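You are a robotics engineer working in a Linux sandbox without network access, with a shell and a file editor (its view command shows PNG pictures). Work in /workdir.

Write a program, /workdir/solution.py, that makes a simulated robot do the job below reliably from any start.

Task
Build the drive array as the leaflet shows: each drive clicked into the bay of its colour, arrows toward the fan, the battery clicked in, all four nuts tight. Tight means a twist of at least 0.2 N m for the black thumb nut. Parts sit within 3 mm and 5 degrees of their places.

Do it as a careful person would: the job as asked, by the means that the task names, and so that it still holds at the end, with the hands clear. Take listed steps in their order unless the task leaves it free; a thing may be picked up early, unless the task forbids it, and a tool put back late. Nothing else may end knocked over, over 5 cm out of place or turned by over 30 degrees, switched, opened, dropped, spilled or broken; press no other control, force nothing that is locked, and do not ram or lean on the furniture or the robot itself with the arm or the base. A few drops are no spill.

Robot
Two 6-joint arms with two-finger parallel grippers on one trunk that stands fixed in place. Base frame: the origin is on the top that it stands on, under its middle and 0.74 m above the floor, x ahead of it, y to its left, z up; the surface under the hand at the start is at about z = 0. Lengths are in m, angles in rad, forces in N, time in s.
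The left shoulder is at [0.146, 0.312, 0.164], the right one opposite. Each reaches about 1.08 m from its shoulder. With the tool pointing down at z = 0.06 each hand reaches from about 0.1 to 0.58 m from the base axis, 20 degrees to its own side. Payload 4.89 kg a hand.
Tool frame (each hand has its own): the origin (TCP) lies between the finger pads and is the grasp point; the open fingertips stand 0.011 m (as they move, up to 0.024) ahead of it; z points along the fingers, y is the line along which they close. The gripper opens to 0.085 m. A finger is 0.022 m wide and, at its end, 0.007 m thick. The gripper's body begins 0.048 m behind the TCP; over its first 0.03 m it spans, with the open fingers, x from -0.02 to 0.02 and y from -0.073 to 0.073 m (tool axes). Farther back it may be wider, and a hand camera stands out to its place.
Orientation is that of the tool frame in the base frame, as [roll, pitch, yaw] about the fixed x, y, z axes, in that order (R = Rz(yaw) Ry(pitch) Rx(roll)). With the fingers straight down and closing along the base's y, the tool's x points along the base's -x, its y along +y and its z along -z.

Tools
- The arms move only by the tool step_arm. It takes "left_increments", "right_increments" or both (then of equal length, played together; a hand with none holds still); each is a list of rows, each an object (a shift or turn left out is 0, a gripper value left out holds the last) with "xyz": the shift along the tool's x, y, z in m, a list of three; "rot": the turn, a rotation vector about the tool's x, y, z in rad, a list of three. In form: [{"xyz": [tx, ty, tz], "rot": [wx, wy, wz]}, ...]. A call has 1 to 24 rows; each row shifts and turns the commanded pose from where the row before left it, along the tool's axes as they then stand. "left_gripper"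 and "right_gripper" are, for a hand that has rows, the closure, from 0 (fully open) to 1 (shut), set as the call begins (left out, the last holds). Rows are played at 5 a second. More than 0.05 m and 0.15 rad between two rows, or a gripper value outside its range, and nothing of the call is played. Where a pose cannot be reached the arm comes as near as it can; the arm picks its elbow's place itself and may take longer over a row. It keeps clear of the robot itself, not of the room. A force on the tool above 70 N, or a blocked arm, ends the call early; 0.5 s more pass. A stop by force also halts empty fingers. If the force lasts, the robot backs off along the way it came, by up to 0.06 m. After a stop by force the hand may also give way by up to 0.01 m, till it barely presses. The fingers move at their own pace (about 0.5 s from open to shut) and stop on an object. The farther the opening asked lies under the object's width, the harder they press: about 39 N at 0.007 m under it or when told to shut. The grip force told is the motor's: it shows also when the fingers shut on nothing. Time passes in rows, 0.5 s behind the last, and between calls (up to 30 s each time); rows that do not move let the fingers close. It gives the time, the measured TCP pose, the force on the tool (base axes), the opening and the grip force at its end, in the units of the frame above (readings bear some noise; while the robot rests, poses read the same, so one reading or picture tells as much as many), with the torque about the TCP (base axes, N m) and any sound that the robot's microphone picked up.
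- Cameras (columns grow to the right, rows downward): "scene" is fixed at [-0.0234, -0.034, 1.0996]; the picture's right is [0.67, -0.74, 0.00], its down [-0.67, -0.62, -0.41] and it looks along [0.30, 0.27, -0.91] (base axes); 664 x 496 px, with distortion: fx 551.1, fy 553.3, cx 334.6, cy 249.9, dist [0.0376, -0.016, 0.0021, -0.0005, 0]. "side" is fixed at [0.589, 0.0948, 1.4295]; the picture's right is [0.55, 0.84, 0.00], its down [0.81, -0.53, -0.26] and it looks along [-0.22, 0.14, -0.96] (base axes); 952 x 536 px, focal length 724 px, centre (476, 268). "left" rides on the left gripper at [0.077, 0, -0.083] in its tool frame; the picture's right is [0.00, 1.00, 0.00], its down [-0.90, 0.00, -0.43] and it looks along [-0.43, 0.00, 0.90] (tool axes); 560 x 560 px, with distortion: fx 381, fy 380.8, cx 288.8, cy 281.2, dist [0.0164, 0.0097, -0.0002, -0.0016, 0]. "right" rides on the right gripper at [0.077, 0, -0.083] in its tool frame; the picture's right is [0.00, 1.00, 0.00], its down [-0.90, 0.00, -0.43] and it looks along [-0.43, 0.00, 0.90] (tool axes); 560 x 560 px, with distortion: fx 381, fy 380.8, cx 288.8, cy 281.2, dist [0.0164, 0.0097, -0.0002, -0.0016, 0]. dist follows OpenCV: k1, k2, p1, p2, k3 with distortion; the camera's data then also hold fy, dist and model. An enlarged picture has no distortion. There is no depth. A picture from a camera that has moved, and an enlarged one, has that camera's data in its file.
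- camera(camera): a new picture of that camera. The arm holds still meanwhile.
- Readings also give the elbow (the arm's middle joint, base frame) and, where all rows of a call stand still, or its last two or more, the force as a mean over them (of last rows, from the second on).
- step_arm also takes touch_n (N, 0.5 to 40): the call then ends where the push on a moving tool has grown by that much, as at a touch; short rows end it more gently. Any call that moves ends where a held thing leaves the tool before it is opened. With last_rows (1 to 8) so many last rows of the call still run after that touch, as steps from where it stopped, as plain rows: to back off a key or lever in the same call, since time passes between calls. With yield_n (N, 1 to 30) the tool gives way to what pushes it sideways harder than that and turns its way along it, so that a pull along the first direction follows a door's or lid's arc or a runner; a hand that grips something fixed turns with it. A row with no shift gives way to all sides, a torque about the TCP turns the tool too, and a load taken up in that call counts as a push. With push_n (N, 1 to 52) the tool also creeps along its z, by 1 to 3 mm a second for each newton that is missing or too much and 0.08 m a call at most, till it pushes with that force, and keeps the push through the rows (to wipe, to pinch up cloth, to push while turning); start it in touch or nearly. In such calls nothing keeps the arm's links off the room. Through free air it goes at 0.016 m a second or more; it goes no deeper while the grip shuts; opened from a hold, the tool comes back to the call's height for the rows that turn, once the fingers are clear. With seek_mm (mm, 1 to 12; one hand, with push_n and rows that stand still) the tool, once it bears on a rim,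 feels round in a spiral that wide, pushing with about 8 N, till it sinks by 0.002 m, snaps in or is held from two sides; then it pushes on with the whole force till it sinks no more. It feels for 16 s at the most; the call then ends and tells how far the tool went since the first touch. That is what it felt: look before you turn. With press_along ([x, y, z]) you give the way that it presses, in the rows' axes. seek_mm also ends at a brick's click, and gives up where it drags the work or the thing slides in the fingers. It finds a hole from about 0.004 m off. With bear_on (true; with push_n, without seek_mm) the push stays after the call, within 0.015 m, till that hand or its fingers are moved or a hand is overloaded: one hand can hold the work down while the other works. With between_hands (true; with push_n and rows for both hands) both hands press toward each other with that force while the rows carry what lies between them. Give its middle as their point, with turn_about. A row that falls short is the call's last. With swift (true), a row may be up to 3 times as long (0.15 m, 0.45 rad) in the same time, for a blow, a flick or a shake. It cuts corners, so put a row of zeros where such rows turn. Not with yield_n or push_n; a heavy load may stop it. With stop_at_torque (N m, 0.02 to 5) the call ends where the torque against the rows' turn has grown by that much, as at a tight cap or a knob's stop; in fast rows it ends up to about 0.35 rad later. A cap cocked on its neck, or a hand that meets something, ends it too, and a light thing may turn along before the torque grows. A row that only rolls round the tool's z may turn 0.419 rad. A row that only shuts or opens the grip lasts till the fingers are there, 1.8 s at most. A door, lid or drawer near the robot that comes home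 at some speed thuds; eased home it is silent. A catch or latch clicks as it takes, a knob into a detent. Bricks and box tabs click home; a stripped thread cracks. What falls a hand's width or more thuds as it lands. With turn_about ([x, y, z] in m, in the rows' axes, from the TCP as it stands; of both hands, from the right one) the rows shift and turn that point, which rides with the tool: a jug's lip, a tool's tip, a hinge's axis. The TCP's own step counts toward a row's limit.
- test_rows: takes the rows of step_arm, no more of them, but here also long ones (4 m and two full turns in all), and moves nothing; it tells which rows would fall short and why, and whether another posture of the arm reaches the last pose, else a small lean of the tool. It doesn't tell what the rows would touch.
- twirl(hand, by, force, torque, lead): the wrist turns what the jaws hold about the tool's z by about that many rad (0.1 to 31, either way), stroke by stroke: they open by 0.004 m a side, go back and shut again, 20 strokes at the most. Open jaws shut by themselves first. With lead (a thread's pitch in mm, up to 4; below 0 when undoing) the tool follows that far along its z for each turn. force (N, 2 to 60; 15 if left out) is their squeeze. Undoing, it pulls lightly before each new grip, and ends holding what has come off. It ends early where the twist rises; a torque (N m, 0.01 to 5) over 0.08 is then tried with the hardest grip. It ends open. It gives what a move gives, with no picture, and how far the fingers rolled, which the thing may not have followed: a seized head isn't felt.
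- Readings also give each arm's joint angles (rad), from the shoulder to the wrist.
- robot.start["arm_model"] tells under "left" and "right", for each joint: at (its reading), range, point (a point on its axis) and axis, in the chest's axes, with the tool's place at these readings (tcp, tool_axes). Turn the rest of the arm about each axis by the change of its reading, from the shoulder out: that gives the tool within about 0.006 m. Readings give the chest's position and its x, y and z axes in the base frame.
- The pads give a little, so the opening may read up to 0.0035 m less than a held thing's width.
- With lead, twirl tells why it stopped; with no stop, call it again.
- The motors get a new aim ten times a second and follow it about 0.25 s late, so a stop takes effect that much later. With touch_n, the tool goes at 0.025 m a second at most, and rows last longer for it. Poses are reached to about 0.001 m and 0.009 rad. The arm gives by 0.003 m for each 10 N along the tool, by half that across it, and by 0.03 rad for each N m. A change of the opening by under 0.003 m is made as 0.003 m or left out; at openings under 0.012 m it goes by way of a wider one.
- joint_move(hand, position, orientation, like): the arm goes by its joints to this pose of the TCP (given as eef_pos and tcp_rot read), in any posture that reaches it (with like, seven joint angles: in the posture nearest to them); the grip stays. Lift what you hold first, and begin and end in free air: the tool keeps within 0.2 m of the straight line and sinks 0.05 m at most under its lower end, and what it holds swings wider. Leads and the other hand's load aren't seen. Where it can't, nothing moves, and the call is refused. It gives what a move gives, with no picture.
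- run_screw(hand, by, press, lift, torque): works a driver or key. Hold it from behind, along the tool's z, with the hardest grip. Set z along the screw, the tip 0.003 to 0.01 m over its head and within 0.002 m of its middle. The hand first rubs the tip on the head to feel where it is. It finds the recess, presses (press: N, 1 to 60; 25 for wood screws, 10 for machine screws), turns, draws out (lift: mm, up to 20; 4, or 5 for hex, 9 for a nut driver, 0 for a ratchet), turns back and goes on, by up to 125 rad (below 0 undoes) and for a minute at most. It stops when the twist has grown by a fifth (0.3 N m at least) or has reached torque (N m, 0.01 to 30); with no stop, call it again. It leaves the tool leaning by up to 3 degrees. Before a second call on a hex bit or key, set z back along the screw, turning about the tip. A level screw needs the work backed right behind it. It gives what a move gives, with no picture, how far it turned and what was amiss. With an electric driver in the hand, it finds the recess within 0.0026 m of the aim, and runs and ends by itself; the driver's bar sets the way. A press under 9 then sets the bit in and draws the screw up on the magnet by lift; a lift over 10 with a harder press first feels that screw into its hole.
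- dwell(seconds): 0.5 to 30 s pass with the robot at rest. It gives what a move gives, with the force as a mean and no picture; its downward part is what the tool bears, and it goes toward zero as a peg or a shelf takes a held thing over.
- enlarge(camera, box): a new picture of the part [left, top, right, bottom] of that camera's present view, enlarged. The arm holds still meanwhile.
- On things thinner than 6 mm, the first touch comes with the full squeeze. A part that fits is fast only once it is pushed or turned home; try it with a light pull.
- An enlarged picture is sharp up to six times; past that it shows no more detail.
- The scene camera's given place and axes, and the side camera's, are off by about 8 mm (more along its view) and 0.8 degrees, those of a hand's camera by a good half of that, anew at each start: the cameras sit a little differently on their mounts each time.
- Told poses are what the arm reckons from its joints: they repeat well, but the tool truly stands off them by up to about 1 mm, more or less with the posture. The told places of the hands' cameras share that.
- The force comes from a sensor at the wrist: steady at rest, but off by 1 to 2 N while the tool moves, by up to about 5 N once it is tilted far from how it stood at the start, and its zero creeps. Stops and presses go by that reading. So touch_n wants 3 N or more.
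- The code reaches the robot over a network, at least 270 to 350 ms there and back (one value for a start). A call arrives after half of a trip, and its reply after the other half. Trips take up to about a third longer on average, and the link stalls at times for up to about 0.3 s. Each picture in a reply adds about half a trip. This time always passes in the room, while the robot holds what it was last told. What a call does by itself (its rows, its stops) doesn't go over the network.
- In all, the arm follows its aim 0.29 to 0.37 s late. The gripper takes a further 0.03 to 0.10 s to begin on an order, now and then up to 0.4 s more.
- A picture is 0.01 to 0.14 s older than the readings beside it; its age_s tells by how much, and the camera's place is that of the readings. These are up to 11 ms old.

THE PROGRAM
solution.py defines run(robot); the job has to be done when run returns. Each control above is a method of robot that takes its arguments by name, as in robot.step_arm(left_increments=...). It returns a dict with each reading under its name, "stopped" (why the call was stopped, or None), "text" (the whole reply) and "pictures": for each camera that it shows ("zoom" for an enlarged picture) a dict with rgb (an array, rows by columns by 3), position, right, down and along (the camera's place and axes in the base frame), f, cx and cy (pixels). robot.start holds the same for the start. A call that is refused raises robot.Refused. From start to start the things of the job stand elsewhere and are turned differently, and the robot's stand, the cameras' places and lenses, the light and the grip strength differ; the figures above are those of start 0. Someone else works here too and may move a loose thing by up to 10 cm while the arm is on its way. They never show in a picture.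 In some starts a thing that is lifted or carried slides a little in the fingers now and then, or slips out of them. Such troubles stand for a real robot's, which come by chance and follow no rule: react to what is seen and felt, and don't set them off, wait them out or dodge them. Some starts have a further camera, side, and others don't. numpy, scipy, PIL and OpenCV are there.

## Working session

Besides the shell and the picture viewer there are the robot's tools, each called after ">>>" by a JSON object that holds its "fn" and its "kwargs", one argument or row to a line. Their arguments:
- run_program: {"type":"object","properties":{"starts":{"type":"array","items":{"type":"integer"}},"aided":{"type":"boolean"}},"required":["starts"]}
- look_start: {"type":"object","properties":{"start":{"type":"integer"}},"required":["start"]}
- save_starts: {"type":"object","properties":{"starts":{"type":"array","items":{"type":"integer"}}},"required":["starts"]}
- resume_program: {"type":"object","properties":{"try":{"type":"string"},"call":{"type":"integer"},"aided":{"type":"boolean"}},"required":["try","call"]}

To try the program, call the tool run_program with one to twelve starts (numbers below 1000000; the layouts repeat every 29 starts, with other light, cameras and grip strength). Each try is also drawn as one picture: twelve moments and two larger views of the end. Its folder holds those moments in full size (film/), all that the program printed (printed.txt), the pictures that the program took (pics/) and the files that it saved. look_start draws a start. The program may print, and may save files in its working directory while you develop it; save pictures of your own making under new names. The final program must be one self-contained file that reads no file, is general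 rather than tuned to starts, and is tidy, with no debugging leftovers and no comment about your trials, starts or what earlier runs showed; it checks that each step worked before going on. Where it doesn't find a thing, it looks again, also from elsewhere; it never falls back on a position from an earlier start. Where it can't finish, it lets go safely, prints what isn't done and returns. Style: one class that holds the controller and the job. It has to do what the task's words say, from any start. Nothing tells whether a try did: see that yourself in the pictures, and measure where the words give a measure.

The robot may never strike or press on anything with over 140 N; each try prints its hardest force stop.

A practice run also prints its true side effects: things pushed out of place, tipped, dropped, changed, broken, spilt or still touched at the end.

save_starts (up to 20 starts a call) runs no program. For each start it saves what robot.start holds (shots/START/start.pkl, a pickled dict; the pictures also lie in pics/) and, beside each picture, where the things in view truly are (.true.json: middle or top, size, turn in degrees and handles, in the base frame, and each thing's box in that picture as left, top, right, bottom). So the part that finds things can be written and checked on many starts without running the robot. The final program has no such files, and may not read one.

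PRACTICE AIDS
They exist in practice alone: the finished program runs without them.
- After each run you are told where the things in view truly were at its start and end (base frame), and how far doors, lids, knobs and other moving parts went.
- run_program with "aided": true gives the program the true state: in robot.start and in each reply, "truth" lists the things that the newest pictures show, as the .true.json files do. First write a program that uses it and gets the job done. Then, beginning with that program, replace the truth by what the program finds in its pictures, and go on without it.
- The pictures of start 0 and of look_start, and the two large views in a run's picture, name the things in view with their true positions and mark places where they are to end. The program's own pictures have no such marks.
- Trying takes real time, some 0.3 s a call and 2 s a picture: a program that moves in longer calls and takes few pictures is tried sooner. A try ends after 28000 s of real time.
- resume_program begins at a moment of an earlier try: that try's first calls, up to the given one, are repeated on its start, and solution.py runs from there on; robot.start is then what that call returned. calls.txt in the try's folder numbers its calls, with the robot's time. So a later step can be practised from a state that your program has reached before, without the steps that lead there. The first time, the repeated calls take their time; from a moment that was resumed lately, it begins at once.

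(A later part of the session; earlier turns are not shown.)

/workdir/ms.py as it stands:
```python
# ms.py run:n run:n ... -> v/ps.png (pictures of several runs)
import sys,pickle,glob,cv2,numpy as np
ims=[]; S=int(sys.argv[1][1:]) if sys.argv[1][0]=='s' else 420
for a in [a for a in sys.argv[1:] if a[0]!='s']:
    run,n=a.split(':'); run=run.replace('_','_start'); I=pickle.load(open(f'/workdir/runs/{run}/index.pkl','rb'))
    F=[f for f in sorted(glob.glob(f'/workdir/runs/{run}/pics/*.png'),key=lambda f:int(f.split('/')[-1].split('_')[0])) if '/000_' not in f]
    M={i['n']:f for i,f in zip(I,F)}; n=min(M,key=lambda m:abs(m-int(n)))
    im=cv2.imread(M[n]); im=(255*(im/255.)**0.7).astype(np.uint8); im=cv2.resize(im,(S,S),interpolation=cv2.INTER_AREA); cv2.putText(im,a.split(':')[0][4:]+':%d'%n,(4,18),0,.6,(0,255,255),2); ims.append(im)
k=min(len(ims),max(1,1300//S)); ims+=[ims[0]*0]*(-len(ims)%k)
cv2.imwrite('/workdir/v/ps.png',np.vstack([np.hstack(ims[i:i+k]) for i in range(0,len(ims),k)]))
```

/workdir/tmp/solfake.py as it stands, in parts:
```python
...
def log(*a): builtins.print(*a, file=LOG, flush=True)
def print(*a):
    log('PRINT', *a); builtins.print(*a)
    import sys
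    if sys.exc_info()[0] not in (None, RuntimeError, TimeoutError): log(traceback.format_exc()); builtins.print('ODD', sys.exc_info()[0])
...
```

```bash
cd /workdir; python ms.py s640 025_183:431 025_183:438; grep -h -A8 "fit target nut post" runs/0{24,25}_start*/log.txt | grep -E "touch_n=4|seek_mm|INHAND" | cut -c1-200 | awk 'NR<=70'
```

```text
373 step L 708s [226.8 119.1 165.9] [-0.1 0.0 134.9] F [0.2 0.1 1.9] g25.4 touch_n=4 stopped in row 8 (left hand): TOUCH
414 step R 936s [325.4 118.2 168.1] [0.5 0.1 -135.2] F [1.3 -0.4 1.5] g26.9 touch_n=4 stopped in row 7 (right hand): TOUCH
530 step R 1355s [227.2 363.5 174.1] [0.8 0.0 -90.0] F [0.8 0.3 1.6] g26.9 touch_n=4 stopped in row 5 (right hand): TOUCH
531 step R 1361s [227.7 362.0 169.3] [0.6 0.1 -89.5] F [0.6 0.2 8.1] g26.9 push_n=9 seek_mm=3 the right tool went since the first touch: [0.0006, -0.0017, -0.0049] | stopped in row 3 (right hand): it 
571 step R 1586s [325.3 363.6 175.4] [-0.2 0.2 -45.0] F [1.0 -0.7 1.1] g26.1 touch_n=4 stopped in row 6 (right hand): TOUCH
572 step R 1591s [325.9 362.8 171.0] [-0.2 -0.2 -45.0] F [-0.4 0.4 7.7] g25.7 push_n=9 seek_mm=3 the right tool went since the first touch: [0.0003, -0.0004, -0.0041] | stopped in row 3 (right hand): 
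414 step R 775s [277.3 -30.3 168.7] [0.2 -0.3 -134.9] F [-0.1 0.8 -0.3] g26.7 touch_n=4 stopped in row 8 (right hand): TOUCH
454 step R 1000s [177.2 -29.6 173.6] [0.6 0.2 -135.0] F [0.0 -0.4 0.3] g26.0 touch_n=4 stopped in row 5 (right hand): TOUCH
455 step R 1006s [177.9 -30.6 168.5] [0.1 0.3 -134.9] F [0.3 -1.4 6.5] g24.8 push_n=9 seek_mm=3 the right tool went since the first touch: [0.0002, -0.0007, -0.0011] | stopped in row 3 (right hand): i
492 step R 1230s [277.9 213.4 173.9] [0.0 -0.4 -134.9] F [0.3 -0.6 0.0] g26.0 touch_n=4 stopped in row 6 (right hand): TOUCH
493 step R 1235s [278.0 213.8 168.7] [0.1 -0.6 -134.9] F [0.7 -1.2 7.5] g24.8 push_n=9 seek_mm=3 the right tool went since the first touch: [0.0, -0.0001, -0.0047] | stopped in row 3 (right hand): it 
531 step R 1458s [177.8 215.2 173.5] [-0.2 1.1 -89.9] F [0.6 0.4 -0.4] g25.3 touch_n=4 stopped in row 6 (right hand): TOUCH
532 step R 1464s [177.4 214.2 168.6] [0.0 1.7 -89.9] F [-0.2 0.4 7.0] g24.8 push_n=9 seek_mm=3 the right tool went since the first touch: [-0.0001, -0.0003, -0.0001] | stopped in row 3 (right hand): i
403 step R 762s [279.6 -32.0 173.1] [0.3 -0.2 -135.0] F [-1.7 -0.4 1.2] g25.2 touch_n=4 stopped in row 6 (right hand): TOUCH
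404 step R 780s [278.5 -32.7 166.8] [1.3 -0.5 -136.1] F [-0.2 -0.7 7.7] g25.2 push_n=9 seek_mm=3 the right tool went since the first touch: [-0.0004, -0.0008, -0.0017]
441 step R 1000s [180.9 211.2 172.0] [-0.6 1.4 -135.3] F [-0.9 1.2 0.0] g25.2 touch_n=4 stopped in row 6 (right hand): TOUCH
442 step R 1007s [180.4 211.3 168.2] [-0.3 1.9 -135.0] F [-1.2 0.5 8.1] g25.2 push_n=9 seek_mm=3 the right tool went since the first touch: [-0.0003, 0.0001, -0.0001] | stopped in row 3 (right hand): 
485 step L 1240s [179.0 -33.4 171.4] [-0.1 0.6 135.1] F [-0.7 0.3 -0.9] g27.3 touch_n=4 stopped in row 6 (left hand): TOUCH
486 step L 1246s [178.6 -32.8 167.3] [-0.1 1.3 135.1] F [-0.5 0.8 7.2] g26.9 push_n=9 seek_mm=3 the left tool went since the first touch: [-0.0002, 0.0002, -0.0002] | stopped in row 3 (left hand): it 
525 step L 1470s [280.7 209.9 176.6] [-0.5 -0.6 135.0] F [0.0 0.9 0.4] g26.9 touch_n=4 stopped in row 6 (left hand): TOUCH
526 step L 1476s [280.3 210.3 172.0] [-0.7 -0.7 135.6] F [-0.8 0.1 6.7] g25.2 push_n=9 seek_mm=3 the left tool went since the first touch: [-0.0002, 0.0001, -0.0005] | stopped in row 3 (left hand): it
383 step L 706s [228.1 212.2 168.0] [0.4 -0.3 -179.2] F [0.0 0.3 1.3] g25.9 touch_n=4 stopped in row 8 (left hand): TOUCH
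419 step L 921s [327.3 -30.8 172.7] [0.2 0.7 134.9] F [0.4 -0.2 1.5] g24.8 touch_n=4 stopped in row 7 (left hand): TOUCH
458 step L 1140s [226.7 -30.8 165.9] [-0.6 0.1 90.0] F [-0.5 0.3 1.5] g25.3 touch_n=4 stopped in row 8 (left hand): TOUCH
497 step L 1361s [327.1 213.2 166.0] [0.4 -0.4 -179.7] F [1.1 2.7 0.9] g25.6 touch_n=4 stopped in row 8 (left hand): TOUCH
443 step R 819s [278.7 -31.9 166.7] [0.1 0.4 -134.8] F [-0.8 -0.1 0.9] g25.1 touch_n=4 stopped in row 8 (right hand): TOUCH
483 step L 1036s [177.4 -31.3 166.3] [-0.2 0.8 135.0] F [1.0 -0.2 0.6] g25.1 touch_n=4 stopped in row 8 (left hand): TOUCH
550 step L 1322s [277.4 211.8 167.5] [-0.5 0.2 -179.9] F [0.6 0.3 0.0] g27.0 touch_n=4 stopped in row 8 (left hand): TOUCH
604 step L 1585s [178.8 212.9 171.5] [0.4 -0.3 134.8] F [1.0 -0.8 -0.1] g27.4 touch_n=4 stopped in row 6 (left hand): TOUCH
605 step L 1590s [178.4 212.4 167.2] [0.1 -0.7 135.2] F [-0.5 -0.8 6.8] g27.0 push_n=9 seek_mm=3 the left tool went since the first touch: [0.0001, -0.0003, -0.0003] | stopped in row 3 (left hand): it
387 step R 769s [279.2 -29.4 172.3] [0.2 -0.1 -134.9] F [-0.4 -1.1 0.9] g25.9 touch_n=4 stopped in row 5 (right hand): TOUCH
388 step R 773s [278.9 -29.9 167.9] [0.1 -0.1 -134.6] F [1.2 0.1 7.2] g25.1 push_n=9 seek_mm=3 the right tool went since the first touch: [-0.0003, -0.0003, -0.0042] | stopped in row 3 (right hand): i
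427 step R 995s [177.1 -31.0 165.8] [-0.3 0.5 -135.3] F [-0.2 -1.6 1.1] g25.1 touch_n=4 stopped in row 8 (right hand): TOUCH
468 step R 1224s [277.9 212.3 166.6] [-0.3 -0.1 -135.0] F [0.0 -1.1 0.7] g25.7 touch_n=4 stopped in row 8 (right hand): TOUCH
506 step R 1446s [178.0 212.6 172.0] [-0.4 -0.1 -180.0] F [0.8 -1.0 1.6] g26.7 touch_n=4 stopped in row 8 (right hand): TOUCH
435 step R 816s [176.8 -32.9 167.9] [-0.6 0.7 -134.7] F [0.3 0.1 0.5] g26.9 touch_n=4 stopped in row 7 (right hand): TOUCH
531 step R 1147s [176.8 214.1 172.6] [-0.4 -0.4 -89.8] F [-0.2 0.4 0.7] g24.8 touch_n=4 stopped in row 5 (right hand): TOUCH
532 step R 1152s [177.2 212.8 168.2] [-0.4 -0.8 -89.8] F [-0.1 -0.1 7.3] g24.8 push_n=9 seek_mm=3 the right tool went since the first touch: [0.0003, -0.0013, -0.0042] | stopped in row 3 (right hand):
572 step L 1378s [276.6 212.4 167.8] [0.3 0.6 179.8] F [1.0 0.0 1.7] g25.5 touch_n=4 stopped in row 8 (left hand): TOUCH
601 step L 1577s [276.9 -31.3 168.2] [0.6 0.8 -179.8] F [0.6 0.4 1.0] g26.0 touch_n=4 stopped in row 8 (left hand): TOUCH
475 step R 931s [280.7 18.9 171.8] [-0.7 -0.1 -135.0] F [-0.8 0.3 -0.1] g25.3 touch_n=4 stopped in row 6 (right hand): TOUCH
476 step R 938s [280.3 18.6 167.6] [-0.5 0.5 -135.5] F [0.2 0.9 8.2] g24.8 push_n=9 seek_mm=3 the right tool went since the first touch: [-0.0002, -0.0002, -0.0003] | stopped in row 3 (right hand): it
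514 step R 1160s [179.7 17.9 168.3] [-0.4 -0.6 -135.1] F [0.0 0.7 1.0] g26.9 touch_n=4 stopped in row 8 (right hand): TOUCH
555 step R 1388s [279.2 261.5 166.6] [0.1 0.5 -179.9] F [0.6 1.1 1.1] g25.3 touch_n=4 stopped in row 8 (right hand): TOUCH
621 step R 1683s [179.7 261.9 172.2] [0.2 0.4 -90.1] F [0.2 1.3 0.0] g27.2 touch_n=4 stopped in row 7 (right hand): TOUCH
622 step R 1689s [179.5 261.6 168.1] [-0.0 1.2 -90.5] F [1.0 0.7 7.6] g26.9 push_n=9 seek_mm=3 the right tool went since the first touch: [0.0, -0.0003, -0.0001] | stopped in row 3 (right hand): it sa
417 step R 789s [177.1 212.8 173.9] [0.0 -0.4 -134.7] F [0.1 0.3 1.8] g27.1 touch_n=4 stopped in row 6 (right hand): TOUCH
418 step R 794s [176.7 212.3 169.5] [0.3 -0.5 -134.7] F [-2.1 1.2 7.3] g26.8 push_n=9 seek_mm=3 the right tool went since the first touch: [-0.0002, -0.0008, -0.0043] | stopped in row 3 (right hand): 
458 step L 1020s [275.8 -29.5 172.8] [-0.1 0.6 135.1] F [0.7 -1.2 -0.1] g26.8 touch_n=4 stopped in row 6 (left hand): TOUCH
459 step L 1025s [276.9 -29.8 168.2] [0.0 0.8 135.1] F [2.0 -0.2 6.7] g26.8 push_n=9 seek_mm=3 the left tool went since the first touch: [0.0006, -0.0002, -0.0038] | stopped in row 3 (left hand): it s
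506 step R 1255s [178.1 -29.8 177.0] [-0.4 0.3 -89.8] F [-0.8 1.5 0.6] g26.0 touch_n=4 stopped in row 6 (right hand): TOUCH
507 step R 1261s [177.9 -30.3 172.9] [-0.5 0.8 -89.8] F [-0.5 0.4 6.9] g24.8 push_n=9 seek_mm=3 the right tool went since the first touch: [0.0001, -0.0002, -0.0001] | stopped in row 3 (right hand): i
544 step R 1478s [273.6 214.6 180.5] [-0.0 -0.8 -44.6] F [-1.6 1.9 1.4] g25.2 touch_n=4 stopped in row 5 (right hand): TOUCH
545 step R 1484s [276.1 212.9 175.5] [0.2 -0.7 -44.7] F [-1.8 1.5 8.2] g25.2 push_n=9 seek_mm=3 the right tool went since the first touch: [0.0025, -0.0018, -0.005] | stopped in row 3 (right hand): it
413 step R 800s [327.3 117.7 165.9] [0.3 0.4 -135.0] F [0.6 -0.2 -2.5] g25.6 touch_n=4 stopped in row 8 (right hand): TOUCH
451 step R 1035s [227.1 361.5 167.7] [0.4 1.1 -135.0] F [1.3 -1.3 0.7] g25.6 touch_n=4 stopped in row 8 (right hand): TOUCH
486 step R 1256s [227.1 117.3 169.0] [0.5 -0.4 -135.2] F [0.5 -0.2 0.9] g26.8 touch_n=4 stopped in row 8 (right hand): TOUCH
523 step R 1477s [326.2 361.6 168.3] [0.4 0.6 -135.1] F [1.0 -0.5 1.4] g25.6 touch_n=4 stopped in row 8 (right hand): TOUCH
502 step R 1005s [176.9 212.9 172.0] [0.5 -0.9 -90.2] F [-0.1 0.2 0.0] g25.9 touch_n=4 stopped in row 6 (right hand): TOUCH
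503 step R 1010s [177.2 213.5 167.4] [0.4 -1.2 -89.7] F [1.8 0.0 6.6] g25.2 push_n=9 seek_mm=3 the right tool went since the first touch: [0.0001, 0.0009, -0.0002] | stopped in row 3 (right hand): it 
542 step R 1233s [277.7 -30.8 172.4] [0.3 0.6 -134.8] F [-0.8 0.1 0.9] g25.9 touch_n=4 stopped in row 6 (right hand): TOUCH
543 step R 1238s [277.8 -31.0 167.9] [0.5 0.5 -134.2] F [-1.9 0.6 6.9] g25.2 push_n=9 seek_mm=3 the right tool went since the first touch: [0.0001, 0.0002, -0.0003] | stopped in row 3 (right hand): it
584 step L 1468s [275.4 212.4 169.9] [-0.8 0.3 135.0] F [0.1 -0.1 1.3] g26.8 touch_n=4 stopped in row 9 (left hand): TOUCH
651 step R 1761s [176.1 -32.4 171.6] [0.7 2.5 -135.0] F [-1.0 -0.9 -0.3] g25.2 touch_n=4 stopped in row 6 (right hand): TOUCH
652 step R 1767s [176.3 -33.6 167.4] [0.1 3.1 -135.5] F [-1.4 -0.8 7.6] g24.8 push_n=9 seek_mm=3 the right tool went since the first touch: [0.0, -0.0003, -0.0003] | stopped in row 3 (right hand): it 
404 step R 780s [177.4 213.2 168.5] [-0.3 -0.2 180.0] F [0.2 -0.5 1.7] g26.0 touch_n=4 stopped in row 7 (right hand): TOUCH
440 step R 994s [278.2 -31.2 178.7] [-0.5 0.1 -135.2] F [-0.5 0.0 0.8] g24.8 touch_n=4 stopped in row 5 (right hand): TOUCH
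441 step R 1000s [277.7 -31.6 174.0] [-0.7 -0.3 -135.2] F [-0.1 0.1 7.8] g24.8 push_n=9 seek_mm=3 the right tool went since the first touch: [-0.0003, -0.0007, -0.0043] | stopped in row 3 (right hand)
483 step L 1237s [277.3 212.0 170.9] [-0.6 0.1 -179.7] F [-1.7 -0.5 1.3] g26.4 touch_n=4 stopped in row 8 (left hand): TOUCH
523 step L 1458s [177.4 -31.3 168.5] [-0.0 -0.6 90.0] F [-0.7 0.2 1.1] g25.2 touch_n=4 stopped in row 8 (left hand): TOUCH
```

View /workdir/v/ps.png

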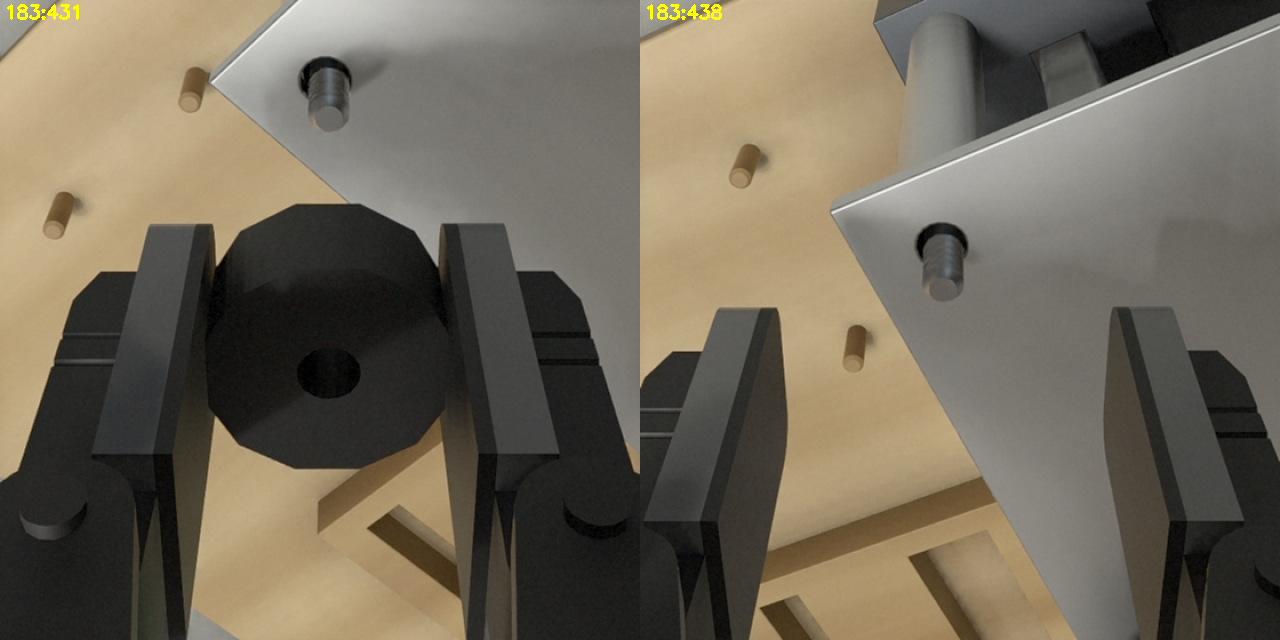

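```bash
cd /workdir; cat > t47.py <<'E'
import glob,re,numpy as np,collections
v=[]
fl=lambda s:[float(x) for x in re.findall(r'-?\d+\.\d+',s)]
for f in sorted(glob.glob('runs/0[12][2345]_start*/log.txt')+glob.glob('runs/021_start*/log.txt')):
    T=open(f).read()
    for blk in T.split('===== install nut')[1:]:
        blk=blk.split('=====')[0]
        if 'INHAND' not in blk or ' twir ' not in blk: continue
        pre,post=blk.split(' twir ',1); pre=pre[pre.rindex('INHAND'):]
        L=pre.split('\n'); ih=fl(L[0]); 
        t=[l for l in L if 'touch_n=4' in l][-1]; s=[l for l in L if 'seek_mm' in l]
        z0=fl(t)[2]-ih[2]-142; z1=fl(s[0])[2]-ih[2]-142 if s else np.nan
        tw=[l for l in (' twir '+post).split('\n') if ' twir ' in l]
        rolled=sum(float(re.search(r'fingers rolled: (-?[\d.]+)',l).group(1)) for l in tw)
        v.append((z0,z1,ih[5],fl(tw[-1])[2]-ih[2]-142,rolled,len(tw),f.split('/')[1],'TOUCH' in t,'PRINT' in blk, s[0].split('|')[-1][-70:] if s else ''))
v.sort()
a=np.array([x[:6] for x in v])
print(len(v)); print(np.histogram(a[:,0],np.arange(0,16,.5)))
print(np.histogram(a[~np.isnan(a[:,1]),1],np.arange(0,16,.5))[0])
for x in v:
    if 7<x[0]<10.6: print('%.1f %.1f moved %.1f end %.1f rolled %.1f n%d'%x[:6],*x[6:])
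print(collections.Counter(x[-1][-50:] for x in v if 'stopped' in x[-1] or 'hand' in x[-1]))
E
python t47.py
```

```text
252
(array([ 0,  0,  0,  0,  0,  0,  0,  0,  0,  1,  2, 13, 27, 39, 46, 30, 13,
        1,  4,  1,  5, 10, 15, 13, 11, 12,  7,  1,  1,  0,  0]), array([ 0. ,  0.5,  1. ,  1.5,  2. ,  2.5,  3. ,  3.5,  4. ,  4.5,  5. ,
        5.5,  6. ,  6.5,  7. ,  7.5,  8. ,  8.5,  9. ,  9.5, 10. , 10.5,
       11. , 11.5, 12. , 12.5, 13. , 13.5, 14. , 14.5, 15. , 15.5]))
[ 0  0  0  0  0  0  0  0  0  0  1  5 12 11 19  9 13  3  2  0  0  0  0  0
  0  0  0  0  0  0  0]
7.1 nan moved -1.0 end 2.4 rolled 38.1 n3 015_start81 True True 
7.1 nan moved -0.5 end 2.9 rolled 38.3 n3 024_start149 True False 
7.1 nan moved -0.5 end 4.1 rolled 38.0 n3 024_start160 True False 
7.1 nan moved -0.4 end 2.1 rolled 38.0 n3 025_start181 True True 
7.1 nan moved -0.1 end 4.3 rolled 38.3 n3 021_start111 True False 
7.1 nan moved -0.0 end 1.4 rolled 38.3 n3 021_start102 True False 
7.1 nan moved 0.0 end 3.2 rolled 38.1 n3 021_start117 True True 
7.1 nan moved 0.1 end 3.6 rolled 38.1 n3 025_start195 True False 
7.1 nan moved 0.5 end 2.3 rolled 38.5 n3 015_start65 True False 
7.1 nan moved 1.6 end 0.6 rolled 38.3 n3 013_start51 True False 
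7.1 nan moved 0.0 end 2.9 rolled 38.3 n3 024_start171 True True 
7.2 nan moved -1.0 end -6.0 rolled 38.0 n3 015_start81 True False 
7.2 nan moved -0.8 end 1.6 rolled 38.2 n3 015_start76 True False 
7.2 nan moved -0.5 end 2.8 rolled 38.4 n3 015_start70 True False 
7.2 nan moved -0.4 end 2.0 rolled 37.9 n3 013_start32 True False 
7.2 nan moved -0.1 end 1.6 rolled 38.4 n3 024_start171 True False 
7.2 nan moved -0.1 end 2.7 rolled 37.9 n3 013_start42 True False 
7.2 nan moved 1.1 end -0.6 rolled 38.4 n7 013_start51 True True 
7.2 nan moved -0.9 end -6.2 rolled 38.4 n3 022_start124 True False 
7.2 nan moved 0.2 end 1.7 rolled 37.9 n3 015_start74 True True 
7.3 nan moved 0.6 end 3.2 rolled 38.3 n3 022_start139 True False 
7.3 nan moved -0.9 end -2.6 rolled 38.2 n3 015_start76 True False 
7.3 nan moved -0.1 end 5.1 rolled 37.9 n3 022_start110 True False 
7.3 nan moved 0.1 end 3.0 rolled 38.0 n3 021_start97 True True 
7.3 nan moved 0.4 end 2.2 rolled 38.0 n3 024_start153 True False 
7.3 nan moved 0.4 end 2.8 rolled 38.0 n3 024_start148 True False 
7.3 nan moved 0.9 end 2.7 rolled 38.2 n3 022_start124 True False 
7.3 nan moved 1.2 end 3.9 rolled 38.1 n3 024_start151 True False 
7.4 nan moved -0.1 end 3.8 rolled 37.9 n3 022_start114 True True 
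7.4 nan moved 1.4 end 2.1 rolled 38.1 n3 015_start65 True True 
7.4 nan moved -0.8 end 2.4 rolled 38.1 n3 022_start140 True False 
7.4 nan moved -0.5 end -1.4 rolled 38.1 n3 015_start76 True True 
7.4 nan moved -0.4 end 3.5 rolled 39.1 n7 013_start34 True True 
7.4 nan moved -0.3 end 1.2 rolled 37.8 n3 021_start112 True False 
7.4 nan moved 0.3 end -0.8 rolled 38.4 n3 024_start151 True True 
7.4 nan moved 0.6 end 4.7 rolled 38.1 n3 022_start142 True False 
7.4 nan moved 1.2 end -0.8 rolled 38.4 n3 025_start181 True False 
7.5 nan moved -0.3 end 2.6 rolled 38.3 n3 021_start115 True False 
7.5 nan moved -0.3 end 2.8 rolled 38.5 n3 025_start186 True True 
7.5 nan moved 0.1 end 5.6 rolled 38.0 n3 015_start74 True False 
7.5 nan moved 0.2 end 2.6 rolled 37.9 n3 013_start49 True False 
7.5 nan moved 0.2 end 4.8 rolled 40.7 n3 022_start125 True False 
7.5 nan moved 1.0 end 2.5 rolled 37.4 n3 021_start102 True True 
7.5 nan moved 1.1 end 3.1 rolled 38.6 n3 022_start117 True True 
7.5 nan moved 1.2 end 2.3 rolled 37.9 n3 025_start184 True False 
7.6 nan moved -0.2 end 2.7 rolled 38.3 n3 024_start171 True False 
7.6 nan moved -0.1 end 3.4 rolled 38.2 n3 013_start49 True False 
7.6 nan moved 0.8 end 3.5 rolled 38.1 n3 022_start117 True False 
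7.6 nan moved 1.5 end 1.0 rolled 38.8 n7 013_start33 True True 
7.6 nan moved -0.7 end 3.8 rolled 38.0 n3 013_start38 True False 
7.6 nan moved -0.2 end 1.7 rolled 38.5 n3 024_start160 True False 
7.6 nan moved 0.6 end 0.4 rolled 37.7 n3 025_start184 True True 
7.7 nan moved -0.8 end 1.8 rolled 38.2 n7 013_start42 True True 
7.7 nan moved -0.1 end 3.9 rolled 38.2 n3 013_start49 True False 
7.7 nan moved 0.1 end -2.1 rolled 38.2 n3 024_start148 True False 
7.7 nan moved 0.2 end 7.3 rolled 38.2 n3 013_start44 True False 
7.7 nan moved 0.9 end 3.0 rolled 37.8 n3 022_start124 True True 
7.7 nan moved 1.5 end -1.3 rolled 38.0 n3 013_start34 True False 
7.7 nan moved 0.2 end -3.3 rolled 37.7 n3 015_start66 True False 
7.8 nan moved -0.3 end 2.5 rolled 38.5 n7 013_start38 True True 
7.8 nan moved 0.5 end 1.9 rolled 38.2 n3 015_start74 True False 
7.8 nan moved 1.4 end 5.7 rolled 38.2 n7 013_start29 True True 
7.9 nan moved -0.2 end 4.0 rolled 38.2 n3 024_start146 True False 
7.9 nan moved -0.2 end 4.5 rolled 38.0 n3 022_start114 True False 
7.9 nan moved 0.1 end 1.2 rolled 37.7 n3 013_start29 True False 
7.9 nan moved 0.3 end 2.6 rolled 38.1 n3 013_start38 True False 
7.9 nan moved 0.7 end 2.9 rolled 38.0 n3 022_start114 True False 
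8.0 nan moved 0.0 end 4.0 rolled 37.7 n3 022_start140 True False 
8.0 nan moved 0.3 end 3.0 rolled 38.1 n3 022_start124 True False 
8.0 nan moved 0.4 end 2.4 rolled 37.9 n3 015_start70 True True 
8.0 nan moved 0.9 end 4.5 rolled 37.8 n3 024_start145 True False 
8.1 nan moved -0.7 end 2.4 rolled 38.2 n3 013_start35 True False 
8.1 nan moved -0.3 end 1.7 rolled 38.1 n3 021_start115 True False 
8.2 nan moved 0.7 end 4.0 rolled 38.2 n3 015_start66 True False 
8.2 nan moved 0.7 end 5.2 rolled 38.2 n3 025_start181 True False 
8.2 nan moved 0.4 end 3.3 rolled 38.4 n3 025_start186 True False 
8.2 nan moved 0.5 end 3.4 rolled 38.1 n3 024_start153 True False 
8.3 nan moved 0.9 end 3.7 rolled 37.9 n3 015_start66 True False 
8.4 nan moved -0.0 end 2.9 rolled 38.0 n3 022_start140 True True 
8.4 nan moved 0.8 end 4.2 rolled 38.2 n3 013_start29 True False 
8.5 nan moved 1.2 end 4.0 rolled 38.6 n7 013_start32 True True 
9.2 nan moved -0.5 end -0.1 rolled 40.7 n3 025_start191 True True 
9.3 nan moved -0.8 end -0.2 rolled 40.9 n3 025_start191 True False 
9.3 nan moved -0.1 end 1.9 rolled 40.5 n3 025_start187 True False 
9.4 nan moved -0.1 end 1.9 rolled 41.1 n3 022_start139 True False 
9.9 nan moved -0.5 end 7.7 rolled 2.8 n1 025_start183 True True 
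10.0 6.3 moved -0.0 end -1.6 rolled 37.8 n3 022_start114 True False  or is held from two sides; the commanded pose is now the measured one
10.2 5.9 moved -0.2 end 0.9 rolled 38.4 n3 024_start149 True True  or is held from two sides; the commanded pose is now the measured one
10.3 5.3 moved 0.1 end -4.5 rolled 38.6 n7 013_start31 True True  or is held from two sides; the commanded pose is now the measured one
10.3 6.2 moved -0.4 end 0.6 rolled 38.5 n3 015_start76 True False  or is held from two sides; the commanded pose is now the measured one
10.3 6.4 moved -0.1 end 2.2 rolled 37.8 n3 022_start112 True False  or is held from two sides; the commanded pose is now the measured one
10.5 6.2 moved -0.7 end -2.8 rolled 38.0 n3 021_start97 True False  or is held from two sides; the commanded pose is now the measured one
10.6 6.3 moved 1.5 end -4.0 rolled 38.2 n3 013_start32 True False  or is held from two sides; the commanded pose is now the measured one
Counter()
```

```bash
cd /workdir; cat > t48.py <<'E'
import glob,re,numpy as np,collections
D=collections.defaultdict(list)
fl=lambda s:[float(x) for x in re.findall(r'-?\d+\.\d+',s)]
for f in sorted(glob.glob('runs/0[12][2345]_start*/log.txt')+glob.glob('runs/021_start*/log.txt')):
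    T=open(f).read()
    for blk in T.split('===== install ')[1:]:
        k=blk.split()[0]; k='drive' if k in ('red','green','blue','yellow') else k
        for b in blk.split('=====')[0].split('\nGOAL')[1:]:
            L=[l for l in b.split('\n') if ' step ' in l]
            i=next((i for i,l in enumerate(L) if 'touch_n=4 ' in l),None)
            if i: D[k].append(fl(L[i])[2]-fl(L[i-1])[2]+6)
bins=np.arange(-10,5.1,1)
print('       ',bins[:-1].astype(int))
for k,v in D.items(): print('%-8s'%k,' '.join('%3d'%n for n in np.histogram(v,bins)[0]))
E
python t48.py; grep -n -B14 -A3 "PRINT nut" runs/025_start197/log.txt | cut -c1-220 | head -120
```

```text
        [-10  -9  -8  -7  -6  -5  -4  -3  -2  -1   0   1   2   3   4]
battery   19  41   3   1   0   0   0  11  14   5   2   1   0   0   1
drive    140 113   3   0   0   1   5  15  46  61  15   6   0   0   0
fan       41  29   0   0   0   0   0   0   6   1   0   0   0   0   0
filter    42  25   1   0   0   0   0   2   3   1   0   0   0   0   0
sleeve   138 128   1   0   0   0   0   1   4   5  12  15   1   0   0
plate     29  34   0   0   1   0   0   0   1   1   2   3   0   0   0
nut        0   0   0  19  62  71  20   6  14  26  22  11   1   0   0
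545-450 step R 1028s [136.6 -55.5 116.9] [0.0 3.0 168.4] F [0.2 -0.1 -0.8] g85.3 c=0.0 
546-451 pic  [205, 154, 379, 328]
547-  fit nut 1.00 3 views
548-INSPECT True [123.6 -51.6 7.4] y118.9 t0.5
549-===== install nut [123.6 -51.6 7.4] y118.9 t0.5
550-WAY None
551-===== turn_up nut [123.6 -51.6 7.4] y118.9 t0.5
552-WAY right cost 0.42 gap 38 grip [3.0 -0.0 19.0] y180.0 t0.0 take [121.0 -53.3 26.4] y28.9 t0.5 put [56.1 128.4 29.0] y45.0 t0.0
553-455 step R 1062s [121.5 -53.9 75.6] [-0.5 0.1 -151.2] F [0.5 0.1 -0.4] g37.6 c=0.55 
554-456 pic turn_up nut/take nut [230, 243, 366, 379]
555-  fit take nut nut 0.85 [123.6 -52.0 8.1] y-151.3 t0.4 from first start [-0.1 -0.4 0.6]
556-457 step R 1064s [120.9 -53.9 61.6] [-0.8 -0.4 -151.2] F [0.6 0.3 0.1] g37.6  
557-458 step R 1066s [120.8 -53.8 61.6] [-0.5 0.1 -151.2] F [0.4 -0.3 0.2] g37.6  
558-459 step R 1068s [120.9 -53.4 51.7] [-0.5 0.2 -151.2] F [0.0 -0.1 -0.7] g37.6 touch_n=5 stopped in row 4 (right hand): TOUCH
559:PRINT nut: the fingers met something on their way down
560-===== recover nut [123.6 -52.0 8.1] y-151.3 t0.4
561-460 step R 1070s [120.7 -54.0 91.7] [-0.5 0.1 -151.2] F [0.3 -0.3 -0.8] g37.6  
562-===== inspect nut [123.6 -52.0 8.1] y-151.3 t0.4
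--
692-573 pic tighten nut/offset nut [171, 234, 385, 448]
693-  fit offset nut nut 0.88 [276.1 213.4 143.1] y-151.4 t0.0 from first start [-0.0 0.5 1.1]
694-OFFSET [0.0 -0.5 1.1] y28.6 t0.0
695-574 step L 1607s [275.9 213.4 221.7] [-0.3 -0.6 -171.8] F [-1.0 -0.1 0.4] g41.3  
696-===== install nut [123.5 -51.6 7.3] y-1.9 t0.8
697-WAY None
698-===== turn_up nut [123.5 -51.6 7.3] y-1.9 t0.8
699-WAY left cost 0.53 gap 38 grip [-6.0 0.0 19.0] y0.0 t0.0 take [117.7 -51.6 26.4] y-1.9 t0.8 put [52.3 130.5 29.0] y0.0 t0.0
700-578 step L 1641s [117.3 -51.2 76.5] [-0.5 -0.5 178.1] F [-0.2 -0.8 -0.1] g38.4 c=0.55 
701-579 pic turn_up nut/take nut [214, 240, 356, 382]
702-  fit take nut nut 0.85 [123.7 -52.9 7.5] y-1.9 t0.7 from first start [0.2 -1.3 0.1]
703-580 step L 1643s [118.3 -53.8 61.3] [-0.5 -1.0 177.6] F [-0.1 -0.8 0.1] g38.4  
704-581 step L 1644s [118.3 -52.7 61.1] [-0.0 -1.0 178.1] F [-0.1 -0.6 -0.1] g38.4  
705-582 step L 1646s [118.7 -53.2 52.2] [0.1 -0.8 178.1] F [-1.0 0.0 0.5] g38.4 touch_n=5 stopped in row 4 (left hand): TOUCH
706:PRINT nut: the fingers met something on their way down
707-===== recover nut [123.7 -52.9 7.5] y-1.9 t0.7
708-583 step L 1648s [118.6 -52.5 92.0] [-0.0 -1.0 178.1] F [-0.8 -0.1 0.0] g38.4  
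709-===== inspect nut [123.7 -52.9 7.5] y-1.9 t0.7
--
716-  fit nut 1.01 3 views
717-INSPECT True [123.8 -52.6 6.8] y-122.0 t0.7
718-===== install nut [123.8 -52.6 6.8] y-122.0 t0.7
719-WAY None
720-===== turn_up nut [123.8 -52.6 6.8] y-122.0 t0.7
721-WAY left cost 0.57 gap 38 grip [-6.0 0.0 19.0] y0.0 t0.0 take [118.7 -55.5 25.8] y28.0 t0.7 put [92.0 -109.5 29.0] y0.0 t0.0
722-596 step L 1698s [117.7 -55.3 120.4] [0.1 -1.2 170.5] F [-0.6 -0.9 -0.1] g38.4 c=0.55 
723-597 step L 1701s [118.2 -55.5 75.9] [-0.4 -0.5 -152.4] F [-0.1 -0.8 -0.1] g38.4 c=0.55 
724-598 pic turn_up nut/take nut [215, 241, 356, 382]
725-  fit take nut nut 0.85 [123.6 -53.1 7.6] y28.2 t0.8 from first start [-0.3 -0.5 0.8]
726-599 step L 1703s [119.7 -56.4 62.0] [-1.1 -0.8 -151.7] F [-0.4 -0.5 -0.2] g38.4  
727-600 step L 1705s [118.8 -57.1 62.0] [-0.4 -0.6 -151.8] F [-0.1 -0.8 0.3] g38.4  
728-601 step L 1706s [118.8 -56.3 62.1] [-0.4 -0.6 -151.8] F [-0.3 -0.4 0.2] g38.4  
729-602 step L 1708s [118.4 -56.4 51.7] [-0.3 -0.5 -151.8] F [0.4 -0.4 1.4] g38.4 touch_n=5 stopped in row 4 (left hand): TOUCH
730:PRINT nut: the fingers met something on their way down
731-===== recover nut [123.6 -53.1 7.6] y28.2 t0.8
732-603 step L 1710s [118.2 -56.1 91.9] [-0.4 -0.6 -151.8] F [-0.3 -0.2 -0.0] g38.4  
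733-===== inspect nut [123.6 -53.1 7.6] y28.2 t0.8
--
738-611 step L 1724s [111.4 -54.3 118.0] [0.1 3.1 5.7] F [-0.1 -0.4 -0.3] g85.3 c=0.0 
739-612 pic inspect nut [186, 133, 381, 328]
740-  fit nut 0.99 3 views
741-INSPECT True [123.9 -52.5 6.7] y178.6 t0.7
742-===== install nut [123.9 -52.5 6.7] y178.6 t0.7
743-WAY None
744-===== turn_up nut [123.9 -52.5 6.7] y178.6 t0.7
745-WAY left cost 0.86 gap 38 grip [6.0 -0.0 22.5] y180.0 t0.0 take [118.2 -52.5 29.3] y-1.4 t0.7 put [52.3 130.5 32.5] y-0.0 t0.0
746-616 step L 1757s [117.1 -53.0 120.6] [-0.4 -0.5 170.7] F [-0.6 -1.0 0.1] g38.0 c=0.55 
747-617 step L 1759s [117.8 -52.7 79.1] [-0.4 -0.5 178.2] F [0.1 -1.1 -0.2] g38.0 c=0.55 
748-618 pic turn_up nut/take nut [217, 238, 356, 377]
749-  fit take nut nut 0.85 [123.7 -52.7 7.1] y178.4 t0.6 from first start [-0.2 -0.2 0.5]
750-619 step L 1761s [117.8 -52.7 65.6] [0.1 -0.5 178.2] F [0.1 -0.7 -0.1] g38.0  
751-620 step L 1763s [118.0 -53.2 51.5] [0.1 -0.3 178.2] F [-0.3 -0.8 1.0] g38.0 touch_n=5 stopped in row 5 (left hand): TOUCH
752:PRINT nut: the fingers met something on their way down
753-===== recover nut [123.7 -52.7 7.1] y178.4 t0.6
754-621 step L 1765s [117.5 -52.6 91.6] [0.1 -0.5 178.2] F [-0.6 -0.2 -0.2] g38.0  
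755-===== inspect nut [123.7 -52.7 7.1] y178.4 t0.6
--
761-630 step L 1780s [111.7 -54.1 117.5] [0.2 3.1 5.9] F [-0.2 -0.8 -0.0] g84.8 c=0.0 
762-631 pic inspect nut [207, 144, 382, 319]
763-  fit nut 0.98 3 views
764-INSPECT True [123.8 -52.6 6.6] y-122.1 t0.8
765-===== install nut [123.8 -52.6 6.6] y-122.1 t0.8
766-WAY None
767-===== turn_up nut [123.8 -52.6 6.6] y-122.1 t0.8
768-WAY left cost 0.90 gap 38 grip [-6.0 0.0 22.5] y0.0 t0.0 take [118.8 -55.5 29.1] y27.9 t0.8 put [92.0 -109.5 32.5] y0.0 t0.0
769-635 step L 1813s [117.4 -55.3 122.1] [0.3 -1.3 170.2] F [-0.5 -0.3 -0.2] g37.6 c=0.55 
770-636 step L 1816s [118.8 -56.0 78.4] [-0.6 -0.6 -152.6] F [-0.1 -0.6 -0.2] g37.6 c=0.55 
771-637 pic turn_up nut/take nut [217, 239, 356, 378]
772-  fit take nut nut 0.85 [123.7 -53.0 7.5] y28.0 t0.8 from first start [-0.2 -0.4 0.9]
773-638 step L 1818s [118.9 -56.2 64.6] [-0.1 -0.4 -151.8] F [-0.3 -0.9 -0.2] g37.6  
774-639 step L 1820s [119.2 -56.2 51.7] [-0.1 -0.3 -151.8] F [-0.8 -0.5 0.9] g37.6 touch_n=5 stopped in row 5 (left hand): TOUCH
775:PRINT nut: the fingers met something on their way down
776-===== recover nut [123.7 -53.0 7.5] y28.0 t0.8
777-640 step L 1822s [118.3 -55.8 91.4] [-0.1 -0.5 -151.8] F [-0.6 -0.2 -0.1] g37.6  
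778-===== inspect nut [123.7 -53.0 7.5] y28.0 t0.8
```

```bash
cd /workdir; python ms.py s430 025_197:446 025_197:451 025_197:456 025_197:579 025_197:618 025_197:637; sed -n 778,830p runs/025_start197/log.txt | cut -c1-200; grep -h -B3 "met something" runs/0{13,15,24,22}_start*/log.txt | cut -c1-200
```

```text
===== inspect nut [123.7 -53.0 7.5] y28.0 t0.8
642 step L 1825s [135.3 -50.7 118.1] [-0.0 3.1 -170.9] F [-0.2 -0.7 -0.1] g85.3 c=0.0 
643 pic inspect nut [185, 135, 376, 326]
645 step L 1832s [118.8 -64.0 117.9] [0.2 2.8 68.5] F [-0.3 -0.8 -0.5] g85.3 c=0.0 
646 pic inspect nut [187, 127, 394, 335]
648 step L 1836s [111.1 -53.8 117.9] [0.3 2.9 5.7] F [-0.2 -0.7 0.1] g85.3 c=0.0 
649 pic inspect nut [187, 134, 382, 328]
  fit nut 0.98 3 views
INSPECT True [123.8 -52.7 6.5] y117.9 t0.7
===== install nut [123.8 -52.7 6.5] y117.9 t0.7
WAY None
===== turn_up nut [123.8 -52.7 6.5] y117.9 t0.7
WAY left cost 0.92 gap 38 grip [2.0 -0.0 21.2] y180.0 t15.0 take [122.2 -53.7 27.7] y27.7 t14.5 put [376.7 -11.2 40.2] y45.0 t15.0
653 step L 1862s [120.8 -52.8 116.6] [-6.8 9.9 176.7] F [0.0 -0.6 -0.2] g38.0 c=0.55 
654 step L 1865s [121.7 -53.5 77.9] [-0.6 14.6 -152.8] F [0.4 -0.7 -0.2] g38.0 c=0.55 
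655 pic turn_up nut/take nut [209, 186, 360, 337]
  fit take nut nut 0.86 [123.9 -53.2 7.4] y-152.0 t0.6 from first start [0.1 -0.5 0.8]
656 step L 1867s [123.0 -54.9 64.1] [-0.4 13.9 -152.3] F [0.1 -0.8 -0.4] g38.0  
657 step L 1869s [121.7 -53.9 63.0] [0.1 14.8 -152.2] F [0.2 -0.6 0.0] g38.0  
658 step L 1870s [122.8 -54.0 63.9] [0.1 14.8 -152.1] F [0.3 -0.6 -0.2] g38.0  
659 step L 1873s [121.7 -54.3 28.9] [0.1 14.8 -152.2] F [0.5 -0.9 0.3] g38.0 touch_n=5 
660 step L 1875s [121.8 -54.4 28.9] [-0.2 14.4 -152.2] F [0.3 -0.9 0.1] g26.0 c=1.0 
661 step L 1877s [122.5 -53.9 64.2] [-0.2 14.3 -152.2] F [0.2 -0.9 -0.6] g26.0 touch_n=15 
663 step L 1884s [375.9 -13.3 76.1] [-0.3 15.0 -135.3] F [0.6 -0.7 -0.5] g26.0  
664 pic turn_up nut/set_down/measure [185, 251, 389, 455]
  fit measure nut 0.84 [377.8 -12.2 55.0] y-135.2 t0.3 from first start [-0.0 -0.3 -2.1]
INHAND [3.1 -0.2 21.0] y-0.0 t164.6 moved [-0.4 -0.2 0.1]
665 step L 1886s [375.9 -13.4 52.0] [0.0 15.4 -135.2] F [0.6 -1.0 -0.4] g26.0  
666 step L 1888s [376.3 -13.5 37.4] [0.0 15.4 -135.2] F [0.7 -0.7 -0.3] g25.6 touch_n=3.5 stopped in row 8 (left hand): TOUCH
667 step L 1890s [376.3 -13.5 37.4] [0.0 15.4 -135.2] F [0.5 -0.8 -0.2] g32.8 c=0.61 
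668 step L 1892s [376.2 -13.4 87.2] [0.0 15.4 -135.2] F [0.2 -0.5 -0.3] g32.8  
===== inspect nut [378.3 -11.8 16.3] y-135.2 t0.1
670 step L 1895s [387.8 -6.2 126.3] [0.2 3.3 -142.0] F [-0.5 -0.9 -0.2] g85.3 c=0.0 
671 pic  [199, 147, 370, 319]
673 step L 1900s [385.6 -23.9 126.0] [-0.0 3.1 126.2] F [-0.7 -0.6 -0.1] g85.3 c=0.0 
674 pic  [195, 141, 371, 316]
676 step L 1905s [367.6 -21.1 125.6] [0.2 3.0 34.2] F [-0.7 -0.7 -0.3] g85.3 c=0.0 
677 pic  [188, 139, 367, 319]
  fit nut 1.01 3 views
INSPECT True [378.6 -11.5 15.7] y132.7 t0.1
===== install nut [378.6 -11.5 15.7] y132.7 t0.1
WAY left cost 0.41 gap 38 grip [-0.0 0.0 19.0] y0.0 t0.0 take [378.6 -11.6 34.7] y-77.3 t0.1 put [176.2 -31.1 161.0] y-90.0 t0.0
681 step L 1914s [378.7 -14.2 85.0] [-0.1 0.1 102.4] F [-0.4 -0.8 -0.1] g38.4 c=0.55 
682 pic take nut [216, 221, 360, 364]
  fit take nut nut 0.88 [378.4 -11.6 16.1] y-77.3 t0.1 from first start [-0.2 -0.0 0.4]
683 step L 1916s [378.5 -11.3 70.2] [0.5 0.4 102.9] F [-0.5 -1.1 -0.1] g38.4  
684 step L 1919s [378.7 -11.3 35.0] [0.5 0.4 102.9] F [-0.7 -0.4 0.1] g38.4 touch_n=5 
685 step L 1921s [378.7 -11.3 34.9] [0.5 0.4 102.9] F [-0.7 -0.4 -0.1] g25.6 c=1.0 
686 step L 1923s [378.4 -11.3 70.4] [0.5 0.4 102.9] F [-0.7 -0.6 -0.4] g25.6 touch_n=15 
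688 step L 1928s [175.0 -32.9 213.0] [0.0 0.2 90.0] F [-1.1 -0.6 -0.4] g25.2  
689 pic enter nut/measure [177, 253, 397, 473]
  fit measure nut 0.84 [175.4 -34.5 197.8] y-90.0 t0.1 from first start [-0.2 -1.9 1.4]
INHAND [-2.0 -0.2 14.9] y180.0 t179.8 moved [-2.0 -0.2 -4.1]
439 step R 787s [378.0 89.7 88.8] [-0.7 -0.1 -89.7] F [-0.1 -0.4 0.3] g27.9  
440 step R 788s [377.9 89.7 88.9] [0.5 0.1 -89.7] F [-0.2 -0.3 0.3] g27.9  
441 step R 790s [378.4 90.1 73.1] [0.4 0.1 -89.7] F [-0.1 -0.2 2.2] g28.6 touch_n=5 stopped in row 6 (right hand): TOUCH
PRINT plate: the fingers met something on their way down
--
669 step R 1485s [39.3 86.6 61.9] [0.5 0.1 -80.1] F [-0.4 -0.2 -0.3] g38.1  
670 step R 1487s [39.6 87.0 34.1] [0.5 0.1 -80.1] F [-0.1 0.7 -0.2] g38.1 touch_n=5 right hand out of reach, approached as far as the arm can: row 7 (row 7: the arm would meet the robot's body; short 
671 step R 1488s [39.6 87.0 34.2] [0.5 0.1 -80.1] F [-0.2 0.7 -0.2] g38.1  
PRINT nut: the fingers met something on their way down
--
445 step R 917s [119.2 -67.7 62.1] [-0.0 -0.2 -128.6] F [-0.3 0.2 0.4] g38.0  
446 step R 919s [119.0 -68.6 62.4] [-1.1 0.1 -128.6] F [-0.3 0.6 0.1] g38.0  
447 step R 920s [119.2 -68.6 51.5] [-1.1 0.2 -128.6] F [-0.6 0.0 0.2] g38.0 touch_n=5 stopped in row 4 (right hand): TOUCH
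PRINT nut: the fingers met something on their way down
--
  fit take nut nut 0.85 [113.5 -39.9 7.6] y12.8 t1.2 from first start [0.1 -0.1 0.2]
513 step L 1259s [108.7 -41.8 63.7] [-0.5 -1.3 -167.1] F [0.7 -0.2 -0.4] g38.4  
514 step L 1260s [109.2 -42.6 52.4] [-0.4 -1.1 -167.1] F [0.6 0.8 0.3] g38.4 touch_n=5 stopped in row 4 (left hand): TOUCH
PRINT nut: the fingers met something on their way down
--
467 step R 1020s [116.4 -68.4 62.7] [0.1 -0.6 -129.8] F [0.2 0.3 -0.1] g38.0  
468 step R 1022s [117.5 -68.4 62.5] [-0.2 -0.2 -129.8] F [-0.0 0.4 -0.0] g38.0  
469 step R 1023s [117.4 -68.2 51.9] [-0.2 -0.1 -129.8] F [-0.3 0.0 0.3] g38.0 touch_n=5 stopped in row 4 (right hand): TOUCH
PRINT nut: the fingers met something on their way down
--
625 step L 1644s [202.1 -70.0 73.2] [0.7 14.2 -92.6] F [0.8 0.8 0.3] g38.4  
626 step L 1646s [203.1 -69.9 72.0] [-0.3 13.8 -92.3] F [0.5 0.6 0.2] g38.4  
627 step L 1648s [203.3 -69.7 43.1] [-0.3 13.9 -92.3] F [0.8 0.9 1.9] g38.4 touch_n=5 stopped in row 8 (left hand): TOUCH
PRINT nut: the fingers met something on their way down
--
644 step L 1695s [203.4 -72.8 72.3] [-0.8 14.9 -91.5] F [0.2 0.7 0.2] g37.9  
645 step L 1696s [202.2 -73.1 71.3] [0.9 13.9 -91.7] F [0.8 0.9 0.2] g37.9  
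646 step L 1699s [202.3 -73.4 42.6] [0.9 14.0 -91.7] F [0.3 0.7 1.3] g37.9 touch_n=5 stopped in row 8 (left hand): TOUCH
PRINT nut: the fingers met something on their way down
--
531 step L 1182s [172.6 91.8 68.3] [-0.6 -0.4 -160.7] F [0.6 -0.5 0.6] g38.0  
532 step L 1183s [172.3 92.9 68.4] [-0.1 -0.3 -160.7] F [0.1 -0.2 0.5] g38.0  
533 step L 1185s [172.6 92.9 51.8] [-0.0 -0.1 -160.7] F [0.0 -0.5 1.3] g38.0 touch_n=5 stopped in row 6 (left hand): TOUCH
PRINT nut: the fingers met something on their way down
--
432 step R 837s [427.2 239.5 87.4] [-0.3 0.2 -90.0] F [0.2 0.1 -0.3] g28.3  
433 step R 839s [427.8 239.8 88.4] [0.7 0.6 -90.0] F [0.0 -0.3 -0.2] g28.3  
434 step R 841s [427.6 240.9 72.4] [0.6 0.5 -90.0] F [0.0 -0.3 1.1] g28.3 touch_n=5 stopped in row 5 (right hand): TOUCH
PRINT plate: the fingers met something on their way down
```

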